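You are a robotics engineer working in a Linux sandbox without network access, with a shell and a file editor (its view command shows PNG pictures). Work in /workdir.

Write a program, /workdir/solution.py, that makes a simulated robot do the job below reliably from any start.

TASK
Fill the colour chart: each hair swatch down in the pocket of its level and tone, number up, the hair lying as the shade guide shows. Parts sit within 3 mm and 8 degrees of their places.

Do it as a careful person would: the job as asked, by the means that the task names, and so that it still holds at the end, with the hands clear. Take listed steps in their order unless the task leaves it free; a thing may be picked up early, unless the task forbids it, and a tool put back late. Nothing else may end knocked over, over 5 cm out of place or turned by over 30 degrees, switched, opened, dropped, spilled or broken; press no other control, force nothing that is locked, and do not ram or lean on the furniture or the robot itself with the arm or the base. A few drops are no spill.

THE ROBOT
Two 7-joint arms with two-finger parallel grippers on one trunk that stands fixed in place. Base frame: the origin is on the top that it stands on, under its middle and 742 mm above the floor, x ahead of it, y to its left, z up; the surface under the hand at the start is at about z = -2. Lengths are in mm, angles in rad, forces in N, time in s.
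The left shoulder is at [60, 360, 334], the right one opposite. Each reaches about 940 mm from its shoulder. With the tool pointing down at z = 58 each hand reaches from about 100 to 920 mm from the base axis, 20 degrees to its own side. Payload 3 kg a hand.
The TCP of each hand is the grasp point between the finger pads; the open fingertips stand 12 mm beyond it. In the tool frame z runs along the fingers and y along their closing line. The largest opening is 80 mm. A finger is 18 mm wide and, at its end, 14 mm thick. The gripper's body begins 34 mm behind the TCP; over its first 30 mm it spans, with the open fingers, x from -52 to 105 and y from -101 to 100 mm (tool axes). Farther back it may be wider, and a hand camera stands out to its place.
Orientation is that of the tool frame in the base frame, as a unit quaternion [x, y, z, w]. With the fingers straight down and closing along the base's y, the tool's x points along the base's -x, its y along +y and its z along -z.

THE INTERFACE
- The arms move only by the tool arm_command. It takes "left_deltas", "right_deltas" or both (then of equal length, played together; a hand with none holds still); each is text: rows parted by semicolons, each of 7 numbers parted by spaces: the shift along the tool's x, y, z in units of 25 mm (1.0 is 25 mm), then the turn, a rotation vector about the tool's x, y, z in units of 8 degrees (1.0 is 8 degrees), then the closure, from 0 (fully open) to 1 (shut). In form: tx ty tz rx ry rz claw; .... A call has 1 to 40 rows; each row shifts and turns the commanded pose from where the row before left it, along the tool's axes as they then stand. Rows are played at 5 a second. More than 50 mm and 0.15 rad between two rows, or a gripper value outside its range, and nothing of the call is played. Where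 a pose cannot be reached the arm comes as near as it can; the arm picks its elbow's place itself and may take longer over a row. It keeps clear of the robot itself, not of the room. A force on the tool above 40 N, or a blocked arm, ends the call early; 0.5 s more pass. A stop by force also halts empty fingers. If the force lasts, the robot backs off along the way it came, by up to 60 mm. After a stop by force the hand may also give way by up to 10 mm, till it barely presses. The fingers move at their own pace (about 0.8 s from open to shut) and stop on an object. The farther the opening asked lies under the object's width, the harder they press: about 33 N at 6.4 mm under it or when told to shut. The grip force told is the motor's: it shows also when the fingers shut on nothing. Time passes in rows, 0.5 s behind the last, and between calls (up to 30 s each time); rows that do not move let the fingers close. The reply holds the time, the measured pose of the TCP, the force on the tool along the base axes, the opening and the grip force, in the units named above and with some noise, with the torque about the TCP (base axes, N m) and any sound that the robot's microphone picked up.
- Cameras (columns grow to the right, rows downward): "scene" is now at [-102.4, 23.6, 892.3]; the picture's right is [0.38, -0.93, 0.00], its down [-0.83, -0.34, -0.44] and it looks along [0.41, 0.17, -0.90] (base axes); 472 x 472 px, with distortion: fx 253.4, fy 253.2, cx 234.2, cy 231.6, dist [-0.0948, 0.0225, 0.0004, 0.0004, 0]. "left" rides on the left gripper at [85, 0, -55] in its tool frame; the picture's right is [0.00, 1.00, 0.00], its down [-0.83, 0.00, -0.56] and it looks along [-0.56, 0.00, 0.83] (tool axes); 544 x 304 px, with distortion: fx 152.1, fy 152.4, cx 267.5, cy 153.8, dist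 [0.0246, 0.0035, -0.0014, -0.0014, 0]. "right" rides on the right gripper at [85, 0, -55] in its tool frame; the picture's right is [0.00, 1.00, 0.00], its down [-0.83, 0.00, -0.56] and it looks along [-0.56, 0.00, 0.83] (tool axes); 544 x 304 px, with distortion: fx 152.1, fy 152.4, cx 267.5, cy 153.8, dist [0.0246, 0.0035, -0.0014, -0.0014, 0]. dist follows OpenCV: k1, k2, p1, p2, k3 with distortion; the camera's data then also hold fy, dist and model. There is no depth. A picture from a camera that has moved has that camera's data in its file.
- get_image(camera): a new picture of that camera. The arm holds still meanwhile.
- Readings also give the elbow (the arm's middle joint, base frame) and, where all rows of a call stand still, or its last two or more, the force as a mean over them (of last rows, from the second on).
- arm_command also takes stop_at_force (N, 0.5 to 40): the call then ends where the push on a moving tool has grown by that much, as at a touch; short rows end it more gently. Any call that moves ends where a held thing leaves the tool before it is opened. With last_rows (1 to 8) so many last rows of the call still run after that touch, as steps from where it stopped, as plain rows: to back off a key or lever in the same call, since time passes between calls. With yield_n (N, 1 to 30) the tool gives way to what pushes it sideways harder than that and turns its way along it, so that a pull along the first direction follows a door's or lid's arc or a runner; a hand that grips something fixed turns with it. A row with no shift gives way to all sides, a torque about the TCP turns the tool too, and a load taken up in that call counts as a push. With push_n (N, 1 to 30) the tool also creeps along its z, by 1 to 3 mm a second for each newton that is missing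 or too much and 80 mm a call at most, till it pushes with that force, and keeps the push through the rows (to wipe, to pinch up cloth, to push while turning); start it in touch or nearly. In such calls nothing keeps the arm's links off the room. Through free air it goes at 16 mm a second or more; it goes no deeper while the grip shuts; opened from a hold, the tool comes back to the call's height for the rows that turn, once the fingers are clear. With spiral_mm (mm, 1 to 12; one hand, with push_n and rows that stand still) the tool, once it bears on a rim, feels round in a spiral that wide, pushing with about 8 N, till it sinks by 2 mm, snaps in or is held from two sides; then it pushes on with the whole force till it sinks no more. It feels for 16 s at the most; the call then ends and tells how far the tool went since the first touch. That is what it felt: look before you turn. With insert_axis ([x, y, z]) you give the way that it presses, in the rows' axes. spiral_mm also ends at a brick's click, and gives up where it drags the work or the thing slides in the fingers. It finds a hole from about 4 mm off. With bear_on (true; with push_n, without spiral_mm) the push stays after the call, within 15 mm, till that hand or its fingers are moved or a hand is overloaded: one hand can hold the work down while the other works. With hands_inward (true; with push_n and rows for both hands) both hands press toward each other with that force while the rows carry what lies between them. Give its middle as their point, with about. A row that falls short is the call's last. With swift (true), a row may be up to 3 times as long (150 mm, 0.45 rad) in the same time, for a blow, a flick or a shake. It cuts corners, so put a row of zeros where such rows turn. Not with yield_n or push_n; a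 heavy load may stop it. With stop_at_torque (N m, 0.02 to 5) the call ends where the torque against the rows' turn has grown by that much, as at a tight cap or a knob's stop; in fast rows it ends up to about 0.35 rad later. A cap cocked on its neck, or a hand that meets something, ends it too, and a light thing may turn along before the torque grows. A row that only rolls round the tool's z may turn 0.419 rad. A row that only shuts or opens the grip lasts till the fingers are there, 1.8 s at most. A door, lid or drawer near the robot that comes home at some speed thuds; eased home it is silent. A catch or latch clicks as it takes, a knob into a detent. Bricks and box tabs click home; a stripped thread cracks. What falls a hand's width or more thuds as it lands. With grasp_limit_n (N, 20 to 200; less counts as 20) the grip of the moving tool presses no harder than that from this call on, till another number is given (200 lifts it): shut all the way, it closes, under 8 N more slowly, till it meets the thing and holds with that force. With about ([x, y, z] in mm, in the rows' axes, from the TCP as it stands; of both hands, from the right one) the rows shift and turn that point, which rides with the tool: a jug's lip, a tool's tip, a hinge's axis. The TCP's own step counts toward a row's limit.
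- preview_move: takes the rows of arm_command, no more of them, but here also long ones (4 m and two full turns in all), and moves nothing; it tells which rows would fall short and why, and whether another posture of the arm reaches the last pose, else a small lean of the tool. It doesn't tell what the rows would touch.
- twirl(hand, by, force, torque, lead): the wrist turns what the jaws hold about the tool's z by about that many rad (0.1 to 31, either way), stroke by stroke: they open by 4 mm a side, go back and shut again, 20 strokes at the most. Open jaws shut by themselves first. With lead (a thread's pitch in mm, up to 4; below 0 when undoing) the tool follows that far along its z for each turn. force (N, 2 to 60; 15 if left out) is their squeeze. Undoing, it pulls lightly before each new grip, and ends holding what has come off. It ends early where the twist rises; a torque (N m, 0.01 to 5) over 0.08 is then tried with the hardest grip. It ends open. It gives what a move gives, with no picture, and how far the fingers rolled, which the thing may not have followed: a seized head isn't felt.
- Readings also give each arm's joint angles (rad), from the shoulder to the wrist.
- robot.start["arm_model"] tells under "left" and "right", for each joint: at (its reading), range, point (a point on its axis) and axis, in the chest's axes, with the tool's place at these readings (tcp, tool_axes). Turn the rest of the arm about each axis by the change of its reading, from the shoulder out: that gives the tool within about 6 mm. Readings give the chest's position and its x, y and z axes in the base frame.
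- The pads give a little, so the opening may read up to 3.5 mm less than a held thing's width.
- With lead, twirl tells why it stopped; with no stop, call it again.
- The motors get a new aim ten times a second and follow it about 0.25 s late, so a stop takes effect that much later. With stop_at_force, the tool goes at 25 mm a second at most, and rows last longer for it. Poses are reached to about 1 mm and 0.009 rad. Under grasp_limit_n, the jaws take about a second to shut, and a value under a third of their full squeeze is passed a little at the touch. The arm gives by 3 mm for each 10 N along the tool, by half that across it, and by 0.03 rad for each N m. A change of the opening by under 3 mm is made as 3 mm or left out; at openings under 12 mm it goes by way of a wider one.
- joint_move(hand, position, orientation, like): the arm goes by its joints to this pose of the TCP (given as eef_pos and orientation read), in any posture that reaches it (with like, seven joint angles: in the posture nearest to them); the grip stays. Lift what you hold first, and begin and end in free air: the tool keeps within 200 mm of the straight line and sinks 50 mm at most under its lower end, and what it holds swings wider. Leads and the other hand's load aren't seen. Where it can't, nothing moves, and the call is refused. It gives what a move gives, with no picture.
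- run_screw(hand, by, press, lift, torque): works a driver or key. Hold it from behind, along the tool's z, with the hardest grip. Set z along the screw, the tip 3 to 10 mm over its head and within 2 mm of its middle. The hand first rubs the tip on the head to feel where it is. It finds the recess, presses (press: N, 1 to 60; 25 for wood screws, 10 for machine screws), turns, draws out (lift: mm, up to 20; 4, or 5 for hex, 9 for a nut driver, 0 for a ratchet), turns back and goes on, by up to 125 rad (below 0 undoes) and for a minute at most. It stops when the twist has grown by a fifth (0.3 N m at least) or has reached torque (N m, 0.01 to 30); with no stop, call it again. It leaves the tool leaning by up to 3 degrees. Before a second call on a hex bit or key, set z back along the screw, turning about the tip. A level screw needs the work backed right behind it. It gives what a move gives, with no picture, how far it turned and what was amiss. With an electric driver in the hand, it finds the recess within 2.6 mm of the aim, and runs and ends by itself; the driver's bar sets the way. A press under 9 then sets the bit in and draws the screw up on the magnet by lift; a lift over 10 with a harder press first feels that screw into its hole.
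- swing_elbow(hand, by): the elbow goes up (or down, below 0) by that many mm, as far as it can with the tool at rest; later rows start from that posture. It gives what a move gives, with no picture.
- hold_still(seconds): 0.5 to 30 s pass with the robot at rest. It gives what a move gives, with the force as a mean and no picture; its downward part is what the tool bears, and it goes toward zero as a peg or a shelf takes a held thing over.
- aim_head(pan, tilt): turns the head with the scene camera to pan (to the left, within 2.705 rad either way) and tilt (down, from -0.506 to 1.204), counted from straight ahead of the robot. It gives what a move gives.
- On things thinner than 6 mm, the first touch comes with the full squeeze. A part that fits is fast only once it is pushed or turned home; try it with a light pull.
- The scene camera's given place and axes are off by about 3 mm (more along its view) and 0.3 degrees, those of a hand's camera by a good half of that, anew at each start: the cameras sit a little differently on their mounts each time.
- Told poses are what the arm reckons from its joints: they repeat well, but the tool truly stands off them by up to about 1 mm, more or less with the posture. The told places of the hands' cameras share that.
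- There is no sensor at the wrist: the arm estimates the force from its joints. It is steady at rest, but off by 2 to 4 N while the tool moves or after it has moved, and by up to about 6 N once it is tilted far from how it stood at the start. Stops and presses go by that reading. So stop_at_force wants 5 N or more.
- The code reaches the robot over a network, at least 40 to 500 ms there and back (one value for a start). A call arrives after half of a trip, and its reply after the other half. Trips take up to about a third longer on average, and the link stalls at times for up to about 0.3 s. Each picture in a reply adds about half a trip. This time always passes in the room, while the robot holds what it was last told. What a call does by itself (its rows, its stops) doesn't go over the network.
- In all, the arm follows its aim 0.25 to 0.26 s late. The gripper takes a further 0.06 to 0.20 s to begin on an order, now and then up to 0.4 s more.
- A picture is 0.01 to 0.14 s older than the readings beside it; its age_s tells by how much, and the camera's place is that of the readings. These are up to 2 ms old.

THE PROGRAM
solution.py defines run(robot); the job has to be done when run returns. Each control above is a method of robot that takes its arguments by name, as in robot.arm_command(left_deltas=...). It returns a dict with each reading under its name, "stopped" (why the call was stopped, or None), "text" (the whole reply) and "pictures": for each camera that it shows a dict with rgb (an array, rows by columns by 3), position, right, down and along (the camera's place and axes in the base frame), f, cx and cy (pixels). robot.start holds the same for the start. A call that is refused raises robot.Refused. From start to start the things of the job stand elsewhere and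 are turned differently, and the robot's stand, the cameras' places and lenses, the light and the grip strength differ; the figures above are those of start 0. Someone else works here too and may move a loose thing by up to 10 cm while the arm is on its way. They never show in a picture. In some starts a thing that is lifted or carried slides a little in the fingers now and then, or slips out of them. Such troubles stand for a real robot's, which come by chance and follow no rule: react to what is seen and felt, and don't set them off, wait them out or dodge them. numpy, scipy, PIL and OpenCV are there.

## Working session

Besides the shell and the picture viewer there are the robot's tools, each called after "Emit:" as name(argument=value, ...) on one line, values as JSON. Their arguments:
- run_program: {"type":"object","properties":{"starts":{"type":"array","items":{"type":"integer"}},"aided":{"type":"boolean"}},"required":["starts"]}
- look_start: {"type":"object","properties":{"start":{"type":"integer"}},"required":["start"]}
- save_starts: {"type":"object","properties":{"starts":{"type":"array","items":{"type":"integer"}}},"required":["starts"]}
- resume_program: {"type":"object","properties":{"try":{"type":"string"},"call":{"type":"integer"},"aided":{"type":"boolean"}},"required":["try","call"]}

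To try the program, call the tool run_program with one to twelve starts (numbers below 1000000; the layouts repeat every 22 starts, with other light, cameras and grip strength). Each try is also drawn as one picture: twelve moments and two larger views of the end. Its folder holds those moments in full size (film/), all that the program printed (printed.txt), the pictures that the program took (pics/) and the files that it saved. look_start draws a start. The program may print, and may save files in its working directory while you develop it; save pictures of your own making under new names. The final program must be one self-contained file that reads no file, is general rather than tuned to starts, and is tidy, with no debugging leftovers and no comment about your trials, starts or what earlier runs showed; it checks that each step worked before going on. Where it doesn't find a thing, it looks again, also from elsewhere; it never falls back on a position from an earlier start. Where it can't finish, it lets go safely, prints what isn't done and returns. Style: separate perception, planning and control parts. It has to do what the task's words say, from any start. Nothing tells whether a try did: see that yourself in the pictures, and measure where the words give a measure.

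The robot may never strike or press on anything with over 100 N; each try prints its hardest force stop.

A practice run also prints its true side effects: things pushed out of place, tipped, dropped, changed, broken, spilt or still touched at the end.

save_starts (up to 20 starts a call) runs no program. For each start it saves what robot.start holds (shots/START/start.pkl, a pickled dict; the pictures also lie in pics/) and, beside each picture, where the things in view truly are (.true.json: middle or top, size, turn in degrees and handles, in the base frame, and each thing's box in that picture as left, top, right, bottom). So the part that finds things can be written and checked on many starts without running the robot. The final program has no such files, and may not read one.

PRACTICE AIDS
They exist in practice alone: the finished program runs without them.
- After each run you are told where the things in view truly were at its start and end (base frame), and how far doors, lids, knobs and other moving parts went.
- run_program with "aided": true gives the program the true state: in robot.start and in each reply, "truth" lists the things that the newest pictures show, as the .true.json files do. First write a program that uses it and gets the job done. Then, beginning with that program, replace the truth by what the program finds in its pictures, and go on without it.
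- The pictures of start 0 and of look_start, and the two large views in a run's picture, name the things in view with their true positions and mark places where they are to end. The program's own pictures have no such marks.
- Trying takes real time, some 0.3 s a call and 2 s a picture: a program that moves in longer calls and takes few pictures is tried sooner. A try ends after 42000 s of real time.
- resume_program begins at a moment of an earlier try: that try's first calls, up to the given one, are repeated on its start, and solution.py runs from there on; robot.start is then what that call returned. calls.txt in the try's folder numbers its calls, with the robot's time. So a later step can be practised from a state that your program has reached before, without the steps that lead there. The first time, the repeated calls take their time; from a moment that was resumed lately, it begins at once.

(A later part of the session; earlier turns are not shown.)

View /workdir/runs/053_start2552/film.png

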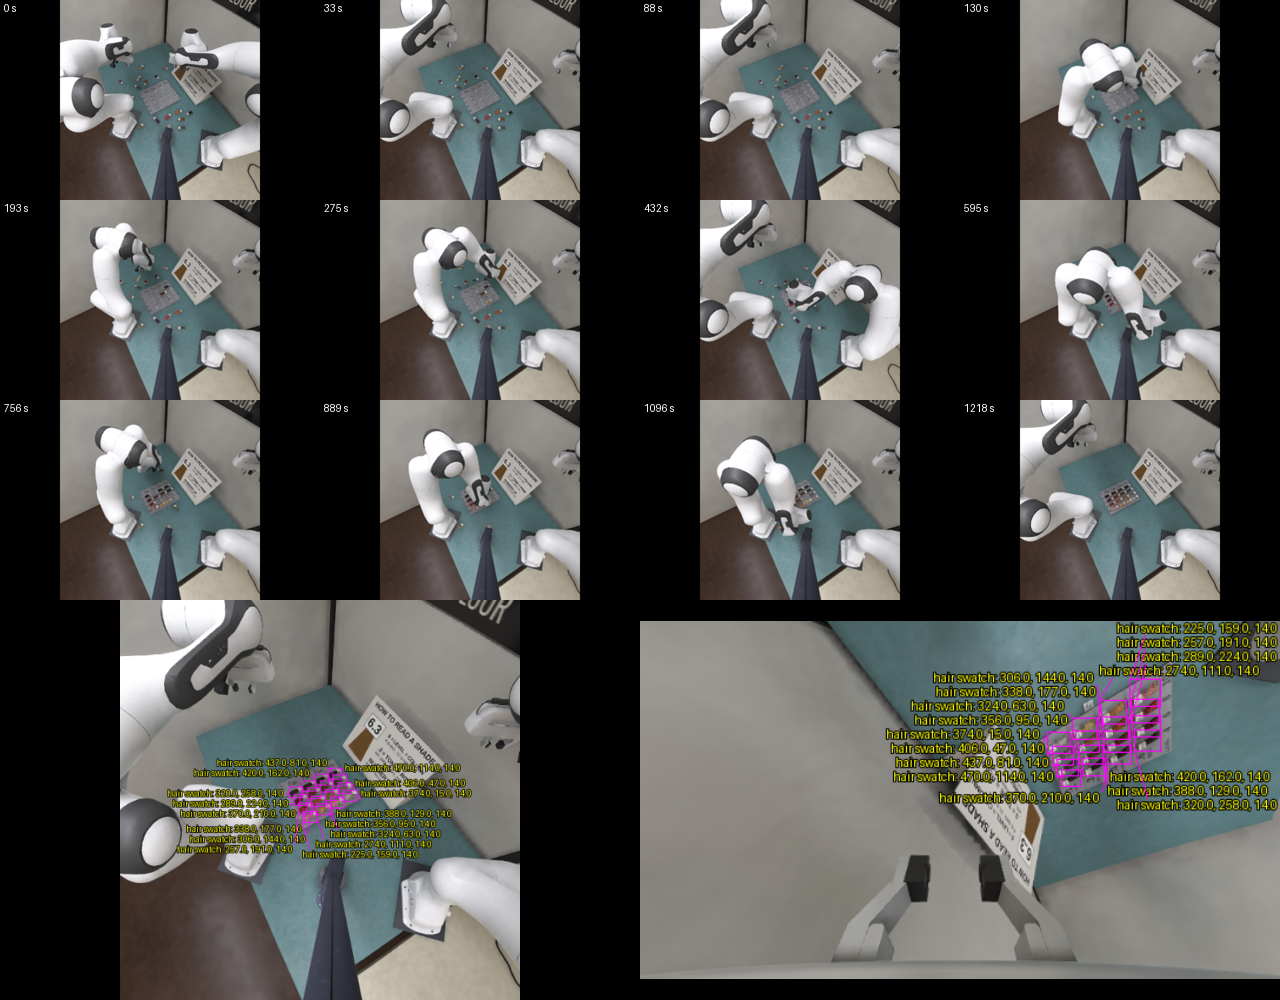

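Emit:
run_program(starts=[2563,2564,2565,2566,2567,2568,2569,2570,2571,2572,2573], aided=false)

```text
start 2563: the program ran to its end; ended at 848 s after 513 calls; force stops 0; side effects: none; picture: runs/054_start2563/film.png
truly, at the start (base frame, mm): hair swatch middle [308.0, -287.0, 8.0], turned 91.0 degrees; hair swatch middle [371.0, -430.0, 8.0], turned -38.0 degrees; hair swatch middle [315.0, 124.0, 8.0], turned -55.0 degrees; hair swatch middle [367.0, -345.0, 8.0], turned -18.0 degrees; hair swatch middle [160.0, 210.0, 8.0], turned 113.0 degrees; hair swatch middle [449.0, -330.0, 8.0], turned -30.0 degrees; hair swatch middle [211.0, -265.0, 8.0], turned 9.0 degrees; hair swatch middle [433.0, 108.0, 8.0], turned 48.0 degrees; hair swatch middle [519.0, 123.0, 8.0], turned -35.0 degrees; hair swatch middle [132.0, 106.0, 8.0], turned 8.0 degrees; hair swatch middle [79.0, -108.0, 8.0], turned 131.0 degrees; hair swatch middle [368.0, 224.0, 8.0], turned -164.0 degrees; hair swatch middle [201.0, -183.0, 8.0], turned 21.0 degrees; hair swatch middle [562.0, 202.0, 8.0], turned 99.0 degrees; hair swatch middle [476.0, 213.0, 8.0], turned 165.0 degrees; shade guide middle [611.0, -84.0, 132.0], turned -106.0 degrees
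truly, at the end (base frame, mm): hair swatch middle [438.0, -29.0, 18.0], turned -105.0 degrees; hair swatch middle [427.0, -74.0, 18.0], turned -105.0 degrees; hair swatch middle [416.0, -118.0, 18.0], turned -105.0 degrees; hair swatch middle [404.0, -164.0, 18.0], turned -104.0 degrees; hair swatch middle [372.0, -12.0, 18.0], turned -105.0 degrees; hair swatch middle [360.0, -57.0, 18.0], turned -105.0 degrees; hair swatch middle [349.0, -101.0, 18.0], turned -105.0 degrees; hair swatch middle [336.0, -146.0, 18.0], turned -105.0 degrees; hair swatch middle [305.0, 5.0, 18.0], turned -104.0 degrees; hair swatch middle [293.0, -39.0, 18.0], turned -105.0 degrees; hair swatch middle [282.0, -84.0, 18.0], turned -105.0 degrees; hair swatch middle [271.0, -128.0, 18.0], turned -104.0 degrees; hair swatch middle [238.0, 23.0, 18.0], turned -105.0 degrees; hair swatch middle [226.0, -22.0, 18.0], turned -104.0 degrees; hair swatch middle [215.0, -66.0, 18.0], turned -105.0 degrees; hair swatch middle [203.0, -111.0, 18.0], turned -104.0 degrees
All swatches are in their pockets.

start 2564: the program ran to its end; ended at 737 s after 456 calls; force stops 0; side effects: none; picture: runs/054_start2564/film.png
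truly, at the start (base frame, mm): hair swatch middle [302.0, 21.0, 9.0], turned -76.0 degrees; hair swatch middle [268.0, -58.0, 9.0], turned 21.0 degrees; hair swatch middle [263.0, -162.0, 9.0], turned 147.0 degrees; hair swatch middle [398.0, 522.0, 9.0], turned 160.0 degrees; hair swatch middle [456.0, -60.0, 9.0], turned -51.0 degrees; hair swatch middle [341.0, -204.0, 9.0], turned 8.0 degrees; hair swatch middle [559.0, 553.0, 9.0], turned 57.0 degrees; hair swatch middle [494.0, 506.0, 9.0], turned -157.0 degrees; hair swatch middle [341.0, 406.0, 9.0], turned -79.0 degrees; hair swatch middle [389.0, -31.0, 9.0], turned -166.0 degrees; hair swatch middle [507.0, -126.0, 9.0], turned 13.0 degrees; hair swatch middle [443.0, 451.0, 9.0], turned -166.0 degrees; hair swatch middle [478.0, 37.0, 9.0], turned 89.0 degrees; hair swatch middle [268.0, 456.0, 9.0], turned -176.0 degrees; shade guide middle [679.0, 239.0, 133.0], turned -84.0 degrees
truly, at the end (base frame, mm): hair swatch middle [452.0, 272.0, 19.0], turned -84.0 degrees; hair swatch middle [457.0, 226.0, 19.0], turned -85.0 degrees; hair swatch middle [461.0, 181.0, 19.0], turned -85.0 degrees; hair swatch middle [466.0, 135.0, 19.0], turned -84.0 degrees; hair swatch middle [383.0, 264.0, 19.0], turned -84.0 degrees; hair swatch middle [388.0, 218.0, 19.0], turned -84.0 degrees; hair swatch middle [392.0, 173.0, 19.0], turned -84.0 degrees; hair swatch middle [397.0, 127.0, 19.0], turned -84.0 degrees; hair swatch middle [314.0, 257.0, 19.0], turned -84.0 degrees; hair swatch middle [319.0, 212.0, 19.0], turned -84.0 degrees; hair swatch middle [324.0, 166.0, 19.0], turned -84.0 degrees; hair swatch middle [328.0, 121.0, 19.0], turned -84.0 degrees; hair swatch middle [246.0, 250.0, 19.0],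 turned -84.0 degrees; hair swatch middle [250.0, 205.0, 19.0], turned -84.0 degrees; hair swatch middle [256.0, 159.0, 19.0], turned -84.0 degrees; hair swatch middle [260.0, 113.0, 19.0], turned -84.0 degrees
All swatches are in their pockets.

start 2565: the program ran to its end; ended at 767 s after 502 calls; force stops 1, the hardest at 40 N; side effects: none; picture: runs/054_start2565/film.png
truly, at the start (base frame, mm): hair swatch middle [200.0, -316.0, 6.0], turned -119.0 degrees; hair swatch middle [611.0, -324.0, 6.0], turned -122.0 degrees; hair swatch middle [212.0, 129.0, 6.0], turned 44.0 degrees; hair swatch middle [353.0, -358.0, 6.0], turned 167.0 degrees; hair swatch middle [136.0, 110.0, 6.0], turned -76.0 degrees; hair swatch middle [167.0, -205.0, 6.0], turned -146.0 degrees; hair swatch middle [323.0, -285.0, 6.0], turned -132.0 degrees; hair swatch middle [50.0, 209.0, 6.0], turned -73.0 degrees; hair swatch middle [259.0, 68.0, 6.0], turned -79.0 degrees; hair swatch middle [144.0, -118.0, 6.0], turned -56.0 degrees; hair swatch middle [473.0, -289.0, 6.0], turned -162.0 degrees; hair swatch middle [188.0, 224.0, 6.0], turned 90.0 degrees; hair swatch middle [465.0, -410.0, 6.0], turned -55.0 degrees; hair swatch middle [366.0, 184.0, 6.0], turned -87.0 degrees; hair swatch middle [404.0, -273.0, 6.0], turned -146.0 degrees; hair swatch middle [394.0, 302.0, 6.0], turned 43.0 degrees
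truly, at the end (base frame, mm): hair swatch middle [463.0, -7.0, 16.0], turned -77.0 degrees; hair swatch middle [473.0, -53.0, 16.0], turned -76.0 degrees; hair swatch middle [484.0, -97.0, 16.0], turned -77.0 degrees; hair swatch middle [494.0, -142.0, 16.0], turned -77.0 degrees; hair swatch middle [396.0, -23.0, 16.0], turned -77.0 degrees; hair swatch middle [405.0, -68.0, 16.0], turned -77.0 degrees; hair swatch middle [416.0, -112.0, 16.0], turned -78.0 degrees; hair swatch middle [426.0, -157.0, 16.0], turned -77.0 degrees; hair swatch middle [328.0, -38.0, 16.0], turned -77.0 degrees; hair swatch middle [338.0, -84.0, 16.0], turned -76.0 degrees; hair swatch middle [349.0, -128.0, 16.0], turned -77.0 degrees; hair swatch middle [359.0, -173.0, 16.0], turned -77.0 degrees; hair swatch middle [261.0, -54.0, 16.0], turned -77.0 degrees; hair swatch middle [271.0, -98.0, 16.0], turned -77.0 degrees; hair swatch middle [281.0, -144.0, 16.0], turned -77.0 degrees; hair swatch middle [291.0, -189.0, 16.0], turned -77.0 degrees
Setback: swatch 8.1 has slipped.
Setback: swatch 6.3 has slipped.
All swatches are in their pockets.

start 2566: the simulator could not run this start; take another

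start 2567: the program ran to its end; ended at 1077 s after 524 calls; force stops 0; side effects: none; picture: runs/054_start2567/film.png
truly, at the start (base frame, mm): hair swatch middle [521.0, -285.0, -1.0], turned -18.0 degrees; hair swatch middle [55.0, -160.0, -1.0], turned 124.0 degrees; hair swatch middle [323.0, 271.0, -1.0], turned -104.0 degrees; hair swatch middle [259.0, -387.0, -1.0], turned 20.0 degrees; hair swatch middle [473.0, 231.0, -1.0], turned 71.0 degrees; hair swatch middle [435.0, -320.0, -1.0], turned -74.0 degrees; hair swatch middle [277.0, -289.0, -1.0], turned -150.0 degrees; hair swatch middle [534.0, 54.0, -1.0], turned 20.0 degrees; hair swatch middle [189.0, 365.0, -1.0], turned 112.0 degrees; hair swatch middle [342.0, 372.0, -1.0], turned 68.0 degrees; hair swatch middle [448.0, -195.0, -1.0], turned -145.0 degrees; hair swatch middle [107.0, 105.0, -1.0], turned -173.0 degrees; hair swatch middle [369.0, -202.0, -1.0], turned 68.0 degrees; hair swatch middle [541.0, -54.0, -1.0], turned -2.0 degrees; hair swatch middle [158.0, -168.0, -1.0], turned -12.0 degrees; hair swatch middle [127.0, -88.0, -1.0], turned 153.0 degrees
truly, at the end (base frame, mm): hair swatch middle [468.0, 27.0, 9.0], turned -90.0 degrees; hair swatch middle [467.0, -18.0, 9.0], turned -90.0 degrees; hair swatch middle [468.0, -65.0, 9.0], turned -90.0 degrees; hair swatch middle [468.0, -111.0, 9.0], turned -90.0 degrees; hair swatch middle [399.0, 28.0, 9.0], turned -90.0 degrees; hair swatch middle [399.0, -19.0, 9.0], turned -90.0 degrees; hair swatch middle [399.0, -64.0, 9.0], turned -90.0 degrees; hair swatch middle [399.0, -110.0, 9.0], turned -90.0 degrees; hair swatch middle [330.0, 27.0, 9.0], turned -90.0 degrees; hair swatch middle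 [330.0, -18.0, 9.0], turned -91.0 degrees; hair swatch middle [330.0, -64.0, 9.0], turned -91.0 degrees; hair swatch middle [330.0, -110.0, 9.0], turned -90.0 degrees; hair swatch middle [261.0, 28.0, 9.0], turned -90.0 degrees; hair swatch middle [260.0, -18.0, 9.0], turned -90.0 degrees; hair swatch middle [261.0, -64.0, 9.0], turned -90.0 degrees; hair swatch middle [261.0, -109.0, 9.0], turned -90.0 degrees
All swatches are in their pockets.

start 2568: the program ran to its end; ended at 745 s after 428 calls; force stops 0; side effects: none; picture: runs/054_start2568/film.png
truly, at the start (base frame, mm): hair swatch middle [500.0, -89.0, 8.0], turned 141.0 degrees; hair swatch middle [397.0, -135.0, 8.0], turned 60.0 degrees; hair swatch middle [301.0, 398.0, 8.0], turned -140.0 degrees; hair swatch middle [189.0, -283.0, 8.0], turned -96.0 degrees; hair swatch middle [415.0, 508.0, 8.0], turned -169.0 degrees; hair swatch middle [208.0, -183.0, 8.0], turned 53.0 degrees; hair swatch middle [465.0, -200.0, 8.0], turned 88.0 degrees; hair swatch middle [557.0, 274.0, 8.0], turned 71.0 degrees; hair swatch middle [370.0, 391.0, 8.0], turned 9.0 degrees; hair swatch middle [146.0, 239.0, 8.0], turned 162.0 degrees; hair swatch middle [325.0, -346.0, 8.0], turned 20.0 degrees; hair swatch middle [311.0, -90.0, 8.0], turned 114.0 degrees; hair swatch middle [470.0, 274.0, 8.0], turned 4.0 degrees; hair swatch middle [167.0, -13.0, 8.0], turned -36.0 degrees; hair swatch middle [371.0, 292.0, 8.0], turned -78.0 degrees; shade guide middle [700.0, 65.0, 132.0], turned -94.0 degrees
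truly, at the end (base frame, mm): hair swatch middle [487.0, 130.0, 18.0], turned -94.0 degrees; hair swatch middle [484.0, 85.0, 18.0], turned -94.0 degrees; hair swatch middle [481.0, 38.0, 18.0], turned -94.0 degrees; hair swatch middle [477.0, -7.0, 18.0], turned -94.0 degrees; hair swatch middle [418.0, 135.0, 18.0], turned -95.0 degrees; hair swatch middle [415.0, 90.0, 18.0], turned -95.0 degrees; hair swatch middle [412.0, 44.0, 18.0], turned -94.0 degrees; hair swatch middle [408.0, -2.0, 18.0], turned -95.0 degrees; hair swatch middle [350.0, 140.0, 18.0], turned -94.0 degrees; hair swatch middle [346.0, 94.0, 18.0], turned -94.0 degrees; hair swatch middle [343.0, 49.0, 18.0], turned -95.0 degrees; hair swatch middle [339.0, 2.0, 18.0], turned -94.0 degrees; hair swatch middle [281.0, 146.0, 18.0], turned -94.0 degrees; hair swatch middle [278.0, 100.0, 18.0], turned -95.0 degrees; hair swatch middle [274.0, 54.0, 18.0], turned -94.0 degrees; hair swatch middle [270.0, 8.0, 18.0], turned -95.0 degrees
Setback: swatch 6.4 has slipped.
All swatches are in their pockets.

start 2569: the program ran to its end; ended at 1028 s after 527 calls; force stops 1, the hardest at 40 N; side effects: none; picture: runs/054_start2569/film.png
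truly, at the start (base frame, mm): hair swatch middle [353.0, -209.0, 0.0], turned -172.0 degrees; hair swatch middle [382.0, -314.0, 0.0], turned 5.0 degrees; hair swatch middle [347.0, 173.0, 0.0], turned 97.0 degrees; hair swatch middle [492.0, -6.0, 0.0], turned -167.0 degrees; hair swatch middle [373.0, 369.0, 0.0], turned 156.0 degrees; hair swatch middle [225.0, -322.0, 0.0], turned 116.0 degrees; hair swatch middle [461.0, -218.0, 0.0], turned 105.0 degrees; hair swatch middle [94.0, -137.0, 0.0], turned -107.0 degrees; hair swatch middle [476.0, 169.0, 0.0], turned -83.0 degrees; hair swatch middle [312.0, 249.0, 0.0], turned 142.0 degrees; hair swatch middle [392.0, -452.0, 0.0], turned -16.0 degrees; hair swatch middle [398.0, 265.0, 0.0], turned 122.0 degrees; hair swatch middle [254.0, -250.0, 0.0], turned -3.0 degrees; hair swatch middle [482.0, 279.0, 0.0], turned -6.0 degrees; hair swatch middle [331.0, -407.0, 0.0], turned -17.0 degrees; hair swatch middle [128.0, 222.0, 0.0], turned -61.0 degrees
truly, at the end (base frame, mm): hair swatch middle [419.0, 16.0, 10.0], turned -88.0 degrees; hair swatch middle [420.0, -29.0, 10.0], turned -89.0 degrees; hair swatch middle [421.0, -76.0, 10.0], turned -88.0 degrees; hair swatch middle [421.0, -121.0, 10.0], turned -89.0 degrees; hair swatch middle [350.0, 15.0, 10.0], turned -89.0 degrees; hair swatch middle [351.0, -31.0, 10.0], turned -90.0 degrees; hair swatch middle [352.0, -77.0, 10.0], turned -89.0 degrees; hair swatch middle [353.0, -124.0, 10.0], turned -88.0 degrees; hair swatch middle [281.0, 13.0, 10.0], turned -89.0 degrees; hair swatch middle [282.0, -32.0, 10.0], turned -89.0 degrees; hair swatch middle [283.0, -78.0, 10.0], turned -89.0 degrees; hair swatch middle [284.0, -125.0, 10.0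], turned -89.0 degrees; hair swatch middle [212.0, 12.0, 10.0], turned -89.0 degrees; hair swatch middle [214.0, -33.0, 10.0], turned -89.0 degrees; hair swatch middle [214.0, -79.0, 10.0], turned -89.0 degrees; hair swatch middle [215.0, -126.0, 10.0], turned -89.0 degrees
All swatches are in their pockets.

start 2570: the program ran to its end; ended at 948 s after 504 calls; force stops 2, the hardest at 40 N; side effects: none; picture: runs/054_start2570/film.png
truly, at the start (base frame, mm): hair swatch middle [556.0, -135.0, 0.0], turned -90.0 degrees; hair swatch middle [151.0, -52.0, 0.0], turned -12.0 degrees; hair swatch middle [616.0, 444.0, 0.0], turned 96.0 degrees; hair swatch middle [413.0, -261.0, 0.0], turned 159.0 degrees; hair swatch middle [247.0, -62.0, 0.0], turned 166.0 degrees; hair swatch middle [344.0, -190.0, 0.0], turned 64.0 degrees; hair swatch middle [411.0, 435.0, 0.0], turned 173.0 degrees; hair swatch middle [515.0, 325.0, 0.0], turned -169.0 degrees; hair swatch middle [485.0, 533.0, 0.0], turned -2.0 degrees; hair swatch middle [542.0, -20.0, 0.0], turned 115.0 degrees; hair swatch middle [307.0, 322.0, 0.0], turned 80.0 degrees; hair swatch middle [350.0, -84.0, 0.0], turned -112.0 degrees; hair swatch middle [232.0, 401.0, 0.0], turned 102.0 degrees; hair swatch middle [227.0, -154.0, 0.0], turned 52.0 degrees; hair swatch middle [443.0, 302.0, 0.0], turned -75.0 degrees; shade guide middle [699.0, 149.0, 124.0], turned -90.0 degrees
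truly, at the end (base frame, mm): hair swatch middle [477.0, 173.0, 10.0], turned -89.0 degrees; hair swatch middle [477.0, 128.0, 10.0], turned -89.0 degrees; hair swatch middle [477.0, 82.0, 10.0], turned -89.0 degrees; hair swatch middle [479.0, 35.0, 10.0], turned -89.0 degrees; hair swatch middle [408.0, 173.0, 10.0], turned -89.0 degrees; hair swatch middle [408.0, 126.0, 10.0], turned -89.0 degrees; hair swatch middle [408.0, 80.0, 10.0], turned -89.0 degrees; hair swatch middle [409.0, 35.0, 10.0], turned -89.0 degrees; hair swatch middle [338.0, 171.0, 10.0], turned -89.0 degrees; hair swatch middle [339.0, 126.0, 10.0], turned -90.0 degrees; hair swatch middle [340.0, 80.0, 10.0], turned -90.0 degrees; hair swatch middle [340.0, 34.0, 10.0], turned -89.0 degrees; hair swatch middle [270.0, 170.0, 10.0], turned -89.0 degrees; hair swatch middle [270.0, 124.0, 10.0], turned -89.0 degrees; hair swatch middle [271.0, 78.0, 10.0], turned -89.0 degrees; hair swatch middle [271.0, 32.0, 10.0], turned -89.0 degrees
All swatches are in their pockets.

start 2571: the program ran to its end; ended at 1635 s after 824 calls; force stops 1, the hardest at 40 N; side effects: none; picture: runs/054_start2571/film.png
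truly, at the start (base frame, mm): hair swatch middle [333.0, -97.0, 0.0], turned -10.0 degrees; hair swatch middle [116.0, -162.0, 0.0], turned 139.0 degrees; hair swatch middle [231.0, -178.0, 0.0], turned -7.0 degrees; hair swatch middle [199.0, 275.0, 0.0], turned -42.0 degrees; hair swatch middle [431.0, -231.0, 0.0], turned 154.0 degrees; hair swatch middle [465.0, -147.0, 0.0], turned 177.0 degrees; hair swatch middle [499.0, 444.0, 0.0], turned 136.0 degrees; hair swatch middle [519.0, 264.0, 0.0], turned 26.0 degrees; hair swatch middle [413.0, 484.0, 0.0], turned -10.0 degrees; hair swatch middle [322.0, -251.0, 0.0], turned -45.0 degrees; hair swatch middle [334.0, 413.0, 0.0], turned 117.0 degrees; hair swatch middle [120.0, 74.0, 0.0], turned 163.0 degrees; hair swatch middle [167.0, 190.0, 0.0], turned -63.0 degrees; hair swatch middle [182.0, -286.0, 0.0], turned 52.0 degrees; hair swatch middle [563.0, 169.0, 0.0], turned -172.0 degrees; shade guide middle [654.0, -88.0, 123.0], turned -103.0 degrees
truly, at the end (base frame, mm): hair swatch middle [495.0, 94.0, 10.0], turned -105.0 degrees; hair swatch middle [484.0, 50.0, 10.0], turned -105.0 degrees; hair swatch middle [472.0, 6.0, 10.0], turned -105.0 degrees; hair swatch middle [459.0, -39.0, 10.0], turned -105.0 degrees; hair swatch middle [429.0, 112.0, 10.0], turned -105.0 degrees; hair swatch middle [417.0, 68.0, 10.0], turned -105.0 degrees; hair swatch middle [405.0, 23.0, 10.0], turned -105.0 degrees; hair swatch middle [393.0, -22.0, 10.0], turned -105.0 degrees; hair swatch middle [362.0, 129.0, 10.0], turned -105.0 degrees; hair swatch middle [350.0, 85.0, 10.0], turned -105.0 degrees; hair swatch middle [338.0, 40.0, 10.0], turned -105.0 degrees; hair swatch middle [327.0, -4.0, 10.0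], turned -105.0 degrees; hair swatch middle [295.0, 147.0, 10.0], turned -104.0 degrees; hair swatch middle [283.0, 103.0, 10.0], turned -105.0 degrees; hair swatch middle [271.0, 58.0, 10.0], turned -105.0 degrees; hair swatch middle [259.0, 14.0, 10.0], turned -104.0 degrees
Setback: the swatch has slipped out.
Setback: swatch 10.3 has slipped.
Setback: the swatch has slipped out.
All swatches are in their pockets.

start 2572: the program ran to its end; ended at 866 s after 504 calls; force stops 1, the hardest at 40 N; side effects: none; picture: runs/054_start2572/film.png
truly, at the start (base frame, mm): hair swatch middle [543.0, -55.0, 8.0], turned -143.0 degrees; hair swatch middle [469.0, -275.0, 8.0], turned 66.0 degrees; hair swatch middle [119.0, 206.0, 8.0], turned -71.0 degrees; hair swatch middle [215.0, -272.0, 8.0], turned 110.0 degrees; hair swatch middle [274.0, 102.0, 8.0], turned -20.0 degrees; hair swatch middle [407.0, -417.0, 8.0], turned 83.0 degrees; hair swatch middle [547.0, -501.0, 8.0], turned 163.0 degrees; hair swatch middle [435.0, 164.0, 8.0], turned -175.0 degrees; hair swatch middle [267.0, 279.0, 8.0], turned 78.0 degrees; hair swatch middle [201.0, 205.0, 8.0], turned 127.0 degrees; hair swatch middle [420.0, -342.0, 8.0], turned 97.0 degrees; hair swatch middle [150.0, 31.0, 8.0], turned -63.0 degrees; hair swatch middle [366.0, -484.0, 8.0], turned -81.0 degrees; hair swatch middle [416.0, 288.0, 8.0], turned 118.0 degrees; hair swatch middle [564.0, -262.0, 8.0], turned 107.0 degrees; hair swatch middle [488.0, 97.0, 8.0], turned 81.0 degrees
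truly, at the end (base frame, mm): hair swatch middle [472.0, -21.0, 18.0], turned -80.0 degrees; hair swatch middle [480.0, -66.0, 18.0], turned -80.0 degrees; hair swatch middle [488.0, -112.0, 18.0], turned -80.0 degrees; hair swatch middle [495.0, -157.0, 18.0], turned -80.0 degrees; hair swatch middle [403.0, -33.0, 18.0], turned -80.0 degrees; hair swatch middle [412.0, -78.0, 18.0], turned -80.0 degrees; hair swatch middle [420.0, -124.0, 18.0], turned -80.0 degrees; hair swatch middle [427.0, -170.0, 18.0], turned -80.0 degrees; hair swatch middle [335.0, -45.0, 18.0], turned -80.0 degrees; hair swatch middle [344.0, -90.0, 18.0], turned -80.0 degrees; hair swatch middle [352.0, -136.0, 18.0], turned -80.0 degrees; hair swatch middle [359.0, -181.0, 18.0], turned -80.0 degrees; hair swatch middle [268.0, -57.0, 18.0], turned -80.0 degrees; hair swatch middle [276.0, -103.0, 18.0], turned -80.0 degrees; hair swatch middle [283.0, -148.0, 18.0], turned -80.0 degrees; hair swatch middle [291.0, -194.0, 18.0], turned -80.0 degrees
Setback: swatch 8.4 isn't where it was thought to be.
Setback: the arm was stopped on its way.
Setback: the fingers missed swatch 4.1.
All swatches are in their pockets.

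start 2573: the program ran to its end; ended at 694 s after 430 calls; force stops 1, the hardest at 40 N; side effects: none; picture: runs/054_start2573/film.png
truly, at the start (base frame, mm): hair swatch middle [230.0, -222.0, 2.0], turned -147.0 degrees; hair swatch middle [342.0, -266.0, 2.0], turned 12.0 degrees; hair swatch middle [264.0, 273.0, 2.0], turned 75.0 degrees; hair swatch middle [436.0, -282.0, 2.0], turned 112.0 degrees; hair swatch middle [362.0, 355.0, 2.0], turned 51.0 degrees; hair swatch middle [322.0, -195.0, 2.0], turned 142.0 degrees; hair swatch middle [457.0, -405.0, 2.0], turned -80.0 degrees; hair swatch middle [345.0, 181.0, 2.0], turned -143.0 degrees; hair swatch middle [221.0, 193.0, 2.0], turned -163.0 degrees; hair swatch middle [517.0, 159.0, 2.0], turned -107.0 degrees; hair swatch middle [534.0, -366.0, 2.0], turned -20.0 degrees; hair swatch middle [128.0, 256.0, 2.0], turned -69.0 degrees; hair swatch middle [365.0, -372.0, 2.0], turned 66.0 degrees; hair swatch middle [385.0, 267.0, 2.0], turned -119.0 degrees; hair swatch middle [398.0, -196.0, 2.0], turned -51.0 degrees; hair swatch middle [116.0, 37.0, 2.0], turned -114.0 degrees
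truly, at the end (base frame, mm): hair swatch middle [474.0, 46.0, 12.0], turned -79.0 degrees; hair swatch middle [483.0, 1.0, 12.0], turned -78.0 degrees; hair swatch middle [492.0, -44.0, 12.0], turned -79.0 degrees; hair swatch middle [501.0, -89.0, 12.0], turned -79.0 degrees; hair swatch middle [407.0, 33.0, 12.0], turned -79.0 degrees; hair swatch middle [416.0, -13.0, 12.0], turned -79.0 degrees; hair swatch middle [424.0, -57.0, 12.0], turned -79.0 degrees; hair swatch middle [433.0, -102.0, 12.0], turned -79.0 degrees; hair swatch middle [339.0, 20.0, 12.0], turned -79.0 degrees; hair swatch middle [348.0, -25.0, 12.0], turned -79.0 degrees; hair swatch middle [356.0, -70.0, 12.0], turned -79.0 degrees; hair swatch middle [365.0, -115.0, 12.0], turned -79.0 degrees; hair swatch middle [271.0, 6.0, 12.0], turned -79.0 degrees; hair swatch middle [280.0, -39.0, 12.0], turned -79.0 degrees; hair swatch middle [289.0, -84.0, 12.0], turned -79.0 degrees; hair swatch middle [297.0, -129.0, 12.0], turned -79.0 degrees
All swatches are in their pockets.
```

```bash
cd /workdir; ls -d runs/054_*; ls runs/054_start2566 2>/dev/null; tail -3 runs/054_start2566/calls.txt 2>/dev/null | cut -c1-300; md5sum solution.py; head -5 runs/054_start2572/calls.txt | cut -c1-250; cat dev/tmp1.py
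```

```text
runs/054_start2563
runs/054_start2564
runs/054_start2565
runs/054_start2567
runs/054_start2568
runs/054_start2569
runs/054_start2570
runs/054_start2571
runs/054_start2572
runs/054_start2573
9b7f90272d0366a03df1b8da5ba3622c  solution.py
1 0.9 s preview_move
2 5.5 s arm_command
3 7.5 s joint_move
4 7.7 s preview_move
5 9.4 s arm_command
from common import *
import glob,sys
d='/workdir/runs/'+sys.argv[1]
F=[f for f in sorted(glob.glob(d+'/pics/*.png'),key=lambda f:int(f.split('/')[-1].split('_')[0])) if '/000_' not in f]
C=[l.split() for l in open(d+'/calls.txt')];k=0;seq=''
for i,c in enumerate(C):
    if c[3]=='get_image':
        p=loadpic(F[k]);k+=1
        R=np.column_stack([p['right'],p['down'],p['along']])@np.array([[0,1,0],[-.83,0,-.56],[-.56,0,.83]]);tcp=p['position']-R@(85,0,-55)
        if int(sys.argv[2])<=int(c[0])<=int(sys.argv[3]): print(seq,'|',c[0],F[k-1].split('/')[-1][:-4],tcp.round().astype(int).tolist())
        seq=''
    else: seq+=' %s%.1f'%(c[3][0],float(c[1])-float(C[i-1][1])) if c[3][0]=='a' else ' '+c[3][0]
```

Emit:
run_program(starts=[2588], aided=false)

```text
start 2588: the program ran to its end; ended at 1053 s after 614 calls; force stops 0; side effects: none; picture: runs/055_start2588/film.png
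truly, at the start (base frame, mm): hair swatch middle [448.0, 6.0, 1.0], turned -8.0 degrees; hair swatch middle [92.0, 112.0, 1.0], turned -126.0 degrees; hair swatch middle [590.0, 307.0, 1.0], turned -173.0 degrees; hair swatch middle [154.0, -90.0, 1.0], turned 58.0 degrees; hair swatch middle [35.0, -90.0, 1.0], turned 114.0 degrees; hair swatch middle [272.0, -55.0, 1.0], turned 95.0 degrees; hair swatch middle [501.0, 81.0, 1.0], turned 127.0 degrees; hair swatch middle [512.0, 350.0, 1.0], turned -71.0 degrees; hair swatch middle [305.0, 384.0, 1.0], turned 121.0 degrees; hair swatch middle [382.0, -111.0, 1.0], turned -104.0 degrees; hair swatch middle [344.0, 509.0, 1.0], turned 78.0 degrees; hair swatch middle [328.0, -180.0, 1.0], turned 156.0 degrees; hair swatch middle [393.0, 362.0, 1.0], turned -129.0 degrees; hair swatch middle [229.0, -256.0, 1.0], turned -111.0 degrees; hair swatch middle [526.0, 550.0, 1.0], turned -60.0 degrees; shade guide middle [631.0, 36.0, 125.0], turned -124.0 degrees
truly, at the end (base frame, mm): hair swatch middle [461.0, 136.0, 11.0], turned -123.0 degrees; hair swatch middle [436.0, 99.0, 11.0], turned -124.0 degrees; hair swatch middle [409.0, 60.0, 11.0], turned -124.0 degrees; hair swatch middle [385.0, 22.0, 11.0], turned -124.0 degrees; hair swatch middle [403.0, 176.0, 11.0], turned -124.0 degrees; hair swatch middle [378.0, 137.0, 11.0], turned -124.0 degrees; hair swatch middle [352.0, 98.0, 11.0], turned -124.0 degrees; hair swatch middle [327.0, 60.0, 11.0], turned -124.0 degrees; hair swatch middle [345.0, 213.0, 11.0], turned -124.0 degrees; hair swatch middle [320.0, 174.0, 11.0], turned -123.0 degrees; hair swatch middle [295.0, 136.0, 11.0], turned -123.0 degrees; hair swatch middle [270.0, 99.0, 11.0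], turned -124.0 degrees; hair swatch middle [289.0, 251.0, 11.0], turned -124.0 degrees; hair swatch middle [263.0, 213.0, 11.0], turned -124.0 degrees; hair swatch middle [237.0, 174.0, 11.0], turned -124.0 degrees; hair swatch middle [212.0, 136.0, 11.0], turned -124.0 degrees
Setback: the swatch has slipped out.
Setback: the swatch has slipped out.
Setback: the swatch has slipped out.
All swatches are in their pockets.
```

```bash
cd /workdir; cd dev; cat rp2.py; cat dbg.py
```

```text
from common import loadpic,load
from sol import *
import glob,time,sys
np.set_printoptions(suppress=True,precision=2,linewidth=200)
def desc(g):
    h,l=heading_and_lean(g.tool);return 'h%d p%d op%d t%d at%s'%(round(np.degrees(h)),round(np.degrees(np.arcsin(g.tool[2,0]))),g.opening,np.degrees(g.turn),place_of(g.tool).round())
def tool_of(v):
    R=v.pose[:3,:3]@np.array([[0,1,0],[-.83,0,-.56],[-.56,0,.83]]);R=Rotation.from_matrix(R)
    return pose_of(place_of(v.pose)-R.apply((85,0,-55)),R.as_rotvec())
class Replay:
    def __init__(s,run,layout):
        s.d='/workdir/runs/%s/pics/'%run
        s.N=sorted([f.split('/')[-1][:-4] for f in glob.glob(s.d+'*.png')],key=lambda n:int(n.split('_')[0]))
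        sv=s.V('000_scene');rough=find_chart_outline(sv);s.B={}
        for n in s.N[3:12]:
            if 'scene' in n: break
            ch=read_chart([s.H(n)],rough)
            if ch: s.B[n.split('_')[1]]=find_blur(s.H(n),ch);s.ch=ch
        s.sc=Scene(find_table(sv,s.ch),s.ch,find_guide(sv,s.ch));st=load(layout)
        s.arms={h:Arm(st['arm_model'][h],pose_of(st['chest position'])) for h in HANDS};s.pl=Planner(s.arms,s.sc)
    def V(s,n,**k): return View(loadpic(s.d+n+'.png'),**k)
    def H(s,n,w=80):
        v=s.V(n,blur=s.B.get(n.split('_')[1],.8));v.hide_gripper(tool_of(v),w);return v
    def fill(s,but): s.sc.swatches=[Swatch(s.ch.pocket(x),np.eye(16)[i]) for i,x in enumerate(SHADES) if x!=but]


# ---- debug wrapper ----
import time, pickle, traceback
np.set_printoptions(suppress=True,precision=2,linewidth=220)
LOG=[];DBG={'truth':[]}
def _p(*a): print('%6.1f'%DBG['job'].hands['left'].readings['clock'],*a)
def _pp(P): return '%s %.1f'%(place_of(P).round(1),np.degrees(yaw_of(P)))+(' tilt %.0f'%np.degrees(tilt_of(P)) if tilt_of(P)>.02 else '')
def _wrap(cls,name,after=None,before=None):
    f=getattr(cls,name)
    def g(self,*a,**k):
        if before: before(self,*a,**k)
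        r=f(self,*a,**k)
        if after: after(self,r,*a,**k)
        return r
    setattr(cls,name,g)
class _R:
    def __init__(s,r): s.r=r;s.start=r.start;s.Refused=r.Refused;s.n=0
    def __getattr__(s,k):
        f=getattr(s.r,k)
        def g(**a):
            r=f(**a);s.n+=1
            if k=='get_image':
                DBG['truth']=r.get('truth',[]);c=a['camera'];j=DBG['job'];h=j.hands.get(c)
                LOG.append(dict(n=s.n,cam=c,truth=DBG['truth'],tool=h and h.tool,width=h and h.width,mount=h and h.mount,blur=h and h.blur,phase=DBG.get('phase'),chart=j.scene and j.scene.chart.pose,guide=j.scene and j.scene.guide,notes=[]))
            if k=='preview_move' and 'short' in r['text']: _p('   PREVIEW',r['text'][:170],'...',r['text'][-130:])
            if k=='arm_command' and (r['stopped'] or 'out of reach' in r['text']):
                h=[x for x in HANDS if x+'_deltas' in a][0];_p('   STOP #%d'%s.n,(r['stopped'] or r['text'][r['text'].index('out of reach'):])[:130],r[h+'_eef_pos'],r[h+'_ft_force'],r[h+'_gripper_width'])
            if 'spiral_mm' in a: _p('   SPIRAL',[x[-22:] for x in r['text'].split('\n') if 'first touch' in x])
            if k=='joint_move': _p('   posture',a['hand'],np.array(a['position']),DBG['job'].hands[a['hand']].joints[2],'->',r[a['hand']+'_joint angles'][2],round(a['like'][2],2),r['stopped'] or '')
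            return r
        return g
def _move(self,m):
    DBG['phase']=m.kind;_p('#%d'%self.robot.n,m.kind.upper(),m.swatch.shade,m.hand,'cost %.1f'%m.cost,_pp(m.swatch.pose),'h%d p%d'%(np.degrees(heading_and_lean(m.grasp.tool)[0]).round(),np.degrees(np.arcsin(m.grasp.tool[2,0])).round()),'' if m.kind=='insert' else 'op%d turn%d '%(m.grasp.opening,np.degrees(m.grasp.turn))+_pp(m.target))
for _k in ('insert','relay','slide'): _wrap(Job,_k,before=_move)
_wrap(Job,'look_at',before=lambda s,p,h=0,e=():(DBG.update(phase='look'),_p('#%d'%s.robot.n,'look',p.round(),h,len(e) or '')))
_wrap(Job,'search',before=lambda s:_p('SEARCH',s.scene.lacking()),after=lambda s,r:_p('search done',s.scene.lacking(),len(s.scene.swatches)))
_wrap(Job,'study_chart',lambda s,r,n:_p('chart',n,r,_pp(s.scene.chart.pose),s.scene.chart.levels,s.scene.chart.tones,'blur %.1f'%s.hands[n].blur,'mount',place_of(s.hands[n].mount),np.degrees(turn_between(np.eye(4),s.hands[n].mount))))
_wrap(Job,'find_scene',lambda s,r:_p('guide',_pp(s.scene.guide@shift(0,96.5)),[(t['centre'],t['yaw']) for l in LOG for t in l['truth'] if t['name']!='hair swatch'][:1]))
_wrap(Hand,'seat',lambda s,r,g,*a:_p('   seat',r,(place_of(s.tool)-place_of(g))@g[:3,:3],'F',s.reading('ft_force'),s.width))
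_fn=find_numbers
def find_numbers(view,*a):
    t=time.time();R=_fn(view,*a);LOG[-1]['notes']+=[('read',r.pose,r.scores,r.sharpness) for r in R]
    _p('   read',' '.join('%s(%.2f/%.1f/%.1f)'%(r.shade,r.scores.max(),r.sharpness,-np.sort(r.evidence)[-2]) for r in R),'%.1fs'%(time.time()-t));return R
_fh=find_held
def find_held(view,tool,held,shade,*a):
    P=tool@held;F=refine(P,(.5,3,3,.15,.01,.02),number_clues([view],shade));r=_fh(view,tool,held,shade,*a);LOG[-1]['notes'].append(('held',held,shade,r))
    _p('   held',place_of(inverse(P)@F),np.degrees(turn_between(P,F)),clue_scores(number_clues([view],shade),P),clue_scores(number_clues([view],shade),F),'' if r is held else 'LOST' if r is None else ('SLID',place_of(inverse(held)@r),np.degrees(turn_between(held,r))));return r
_fs=find_shape
def find_shape(*a):
    r=_fs(*a);_p('   SHAPE',None if r is None else _pp(r));LOG[-1]['notes'].append(('shape',r));return r
_wrap(Hand,'grip',lambda s,r,o,*a:o or _p('   grip',s.width))
_lp=locate_pocket
def locate_pocket(view,chart,shade,filled):
    r=_lp(view,chart,shade,filled);LOG[-1]['notes'].append(('pocket',r,shade,set(filled)));_p('   pocket',place_of(inverse(chart.pocket(shade))@r));return r
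_wrap(Job,'__init__',lambda s,r,*a:DBG.update(job=s))
_run=run
def run(robot):
    t=time.process_time()
    try: _run(_R(robot))
    except Exception: print(traceback.format_exc())
    pickle.dump(LOG,open('log.pkl','wb'));print('cpu %.0f'%(time.process_time()-t),'pics',len(LOG));None
_wrap(Job,'trace',lambda s,r,*a:[_p('   TRUE',[(t['centre'],t['yaw'],t['tilt']) for t in T]) for T in [[t for t in DBG['truth'] if t['name']=='hair swatch' and t['tilt']>2]] if T])
```

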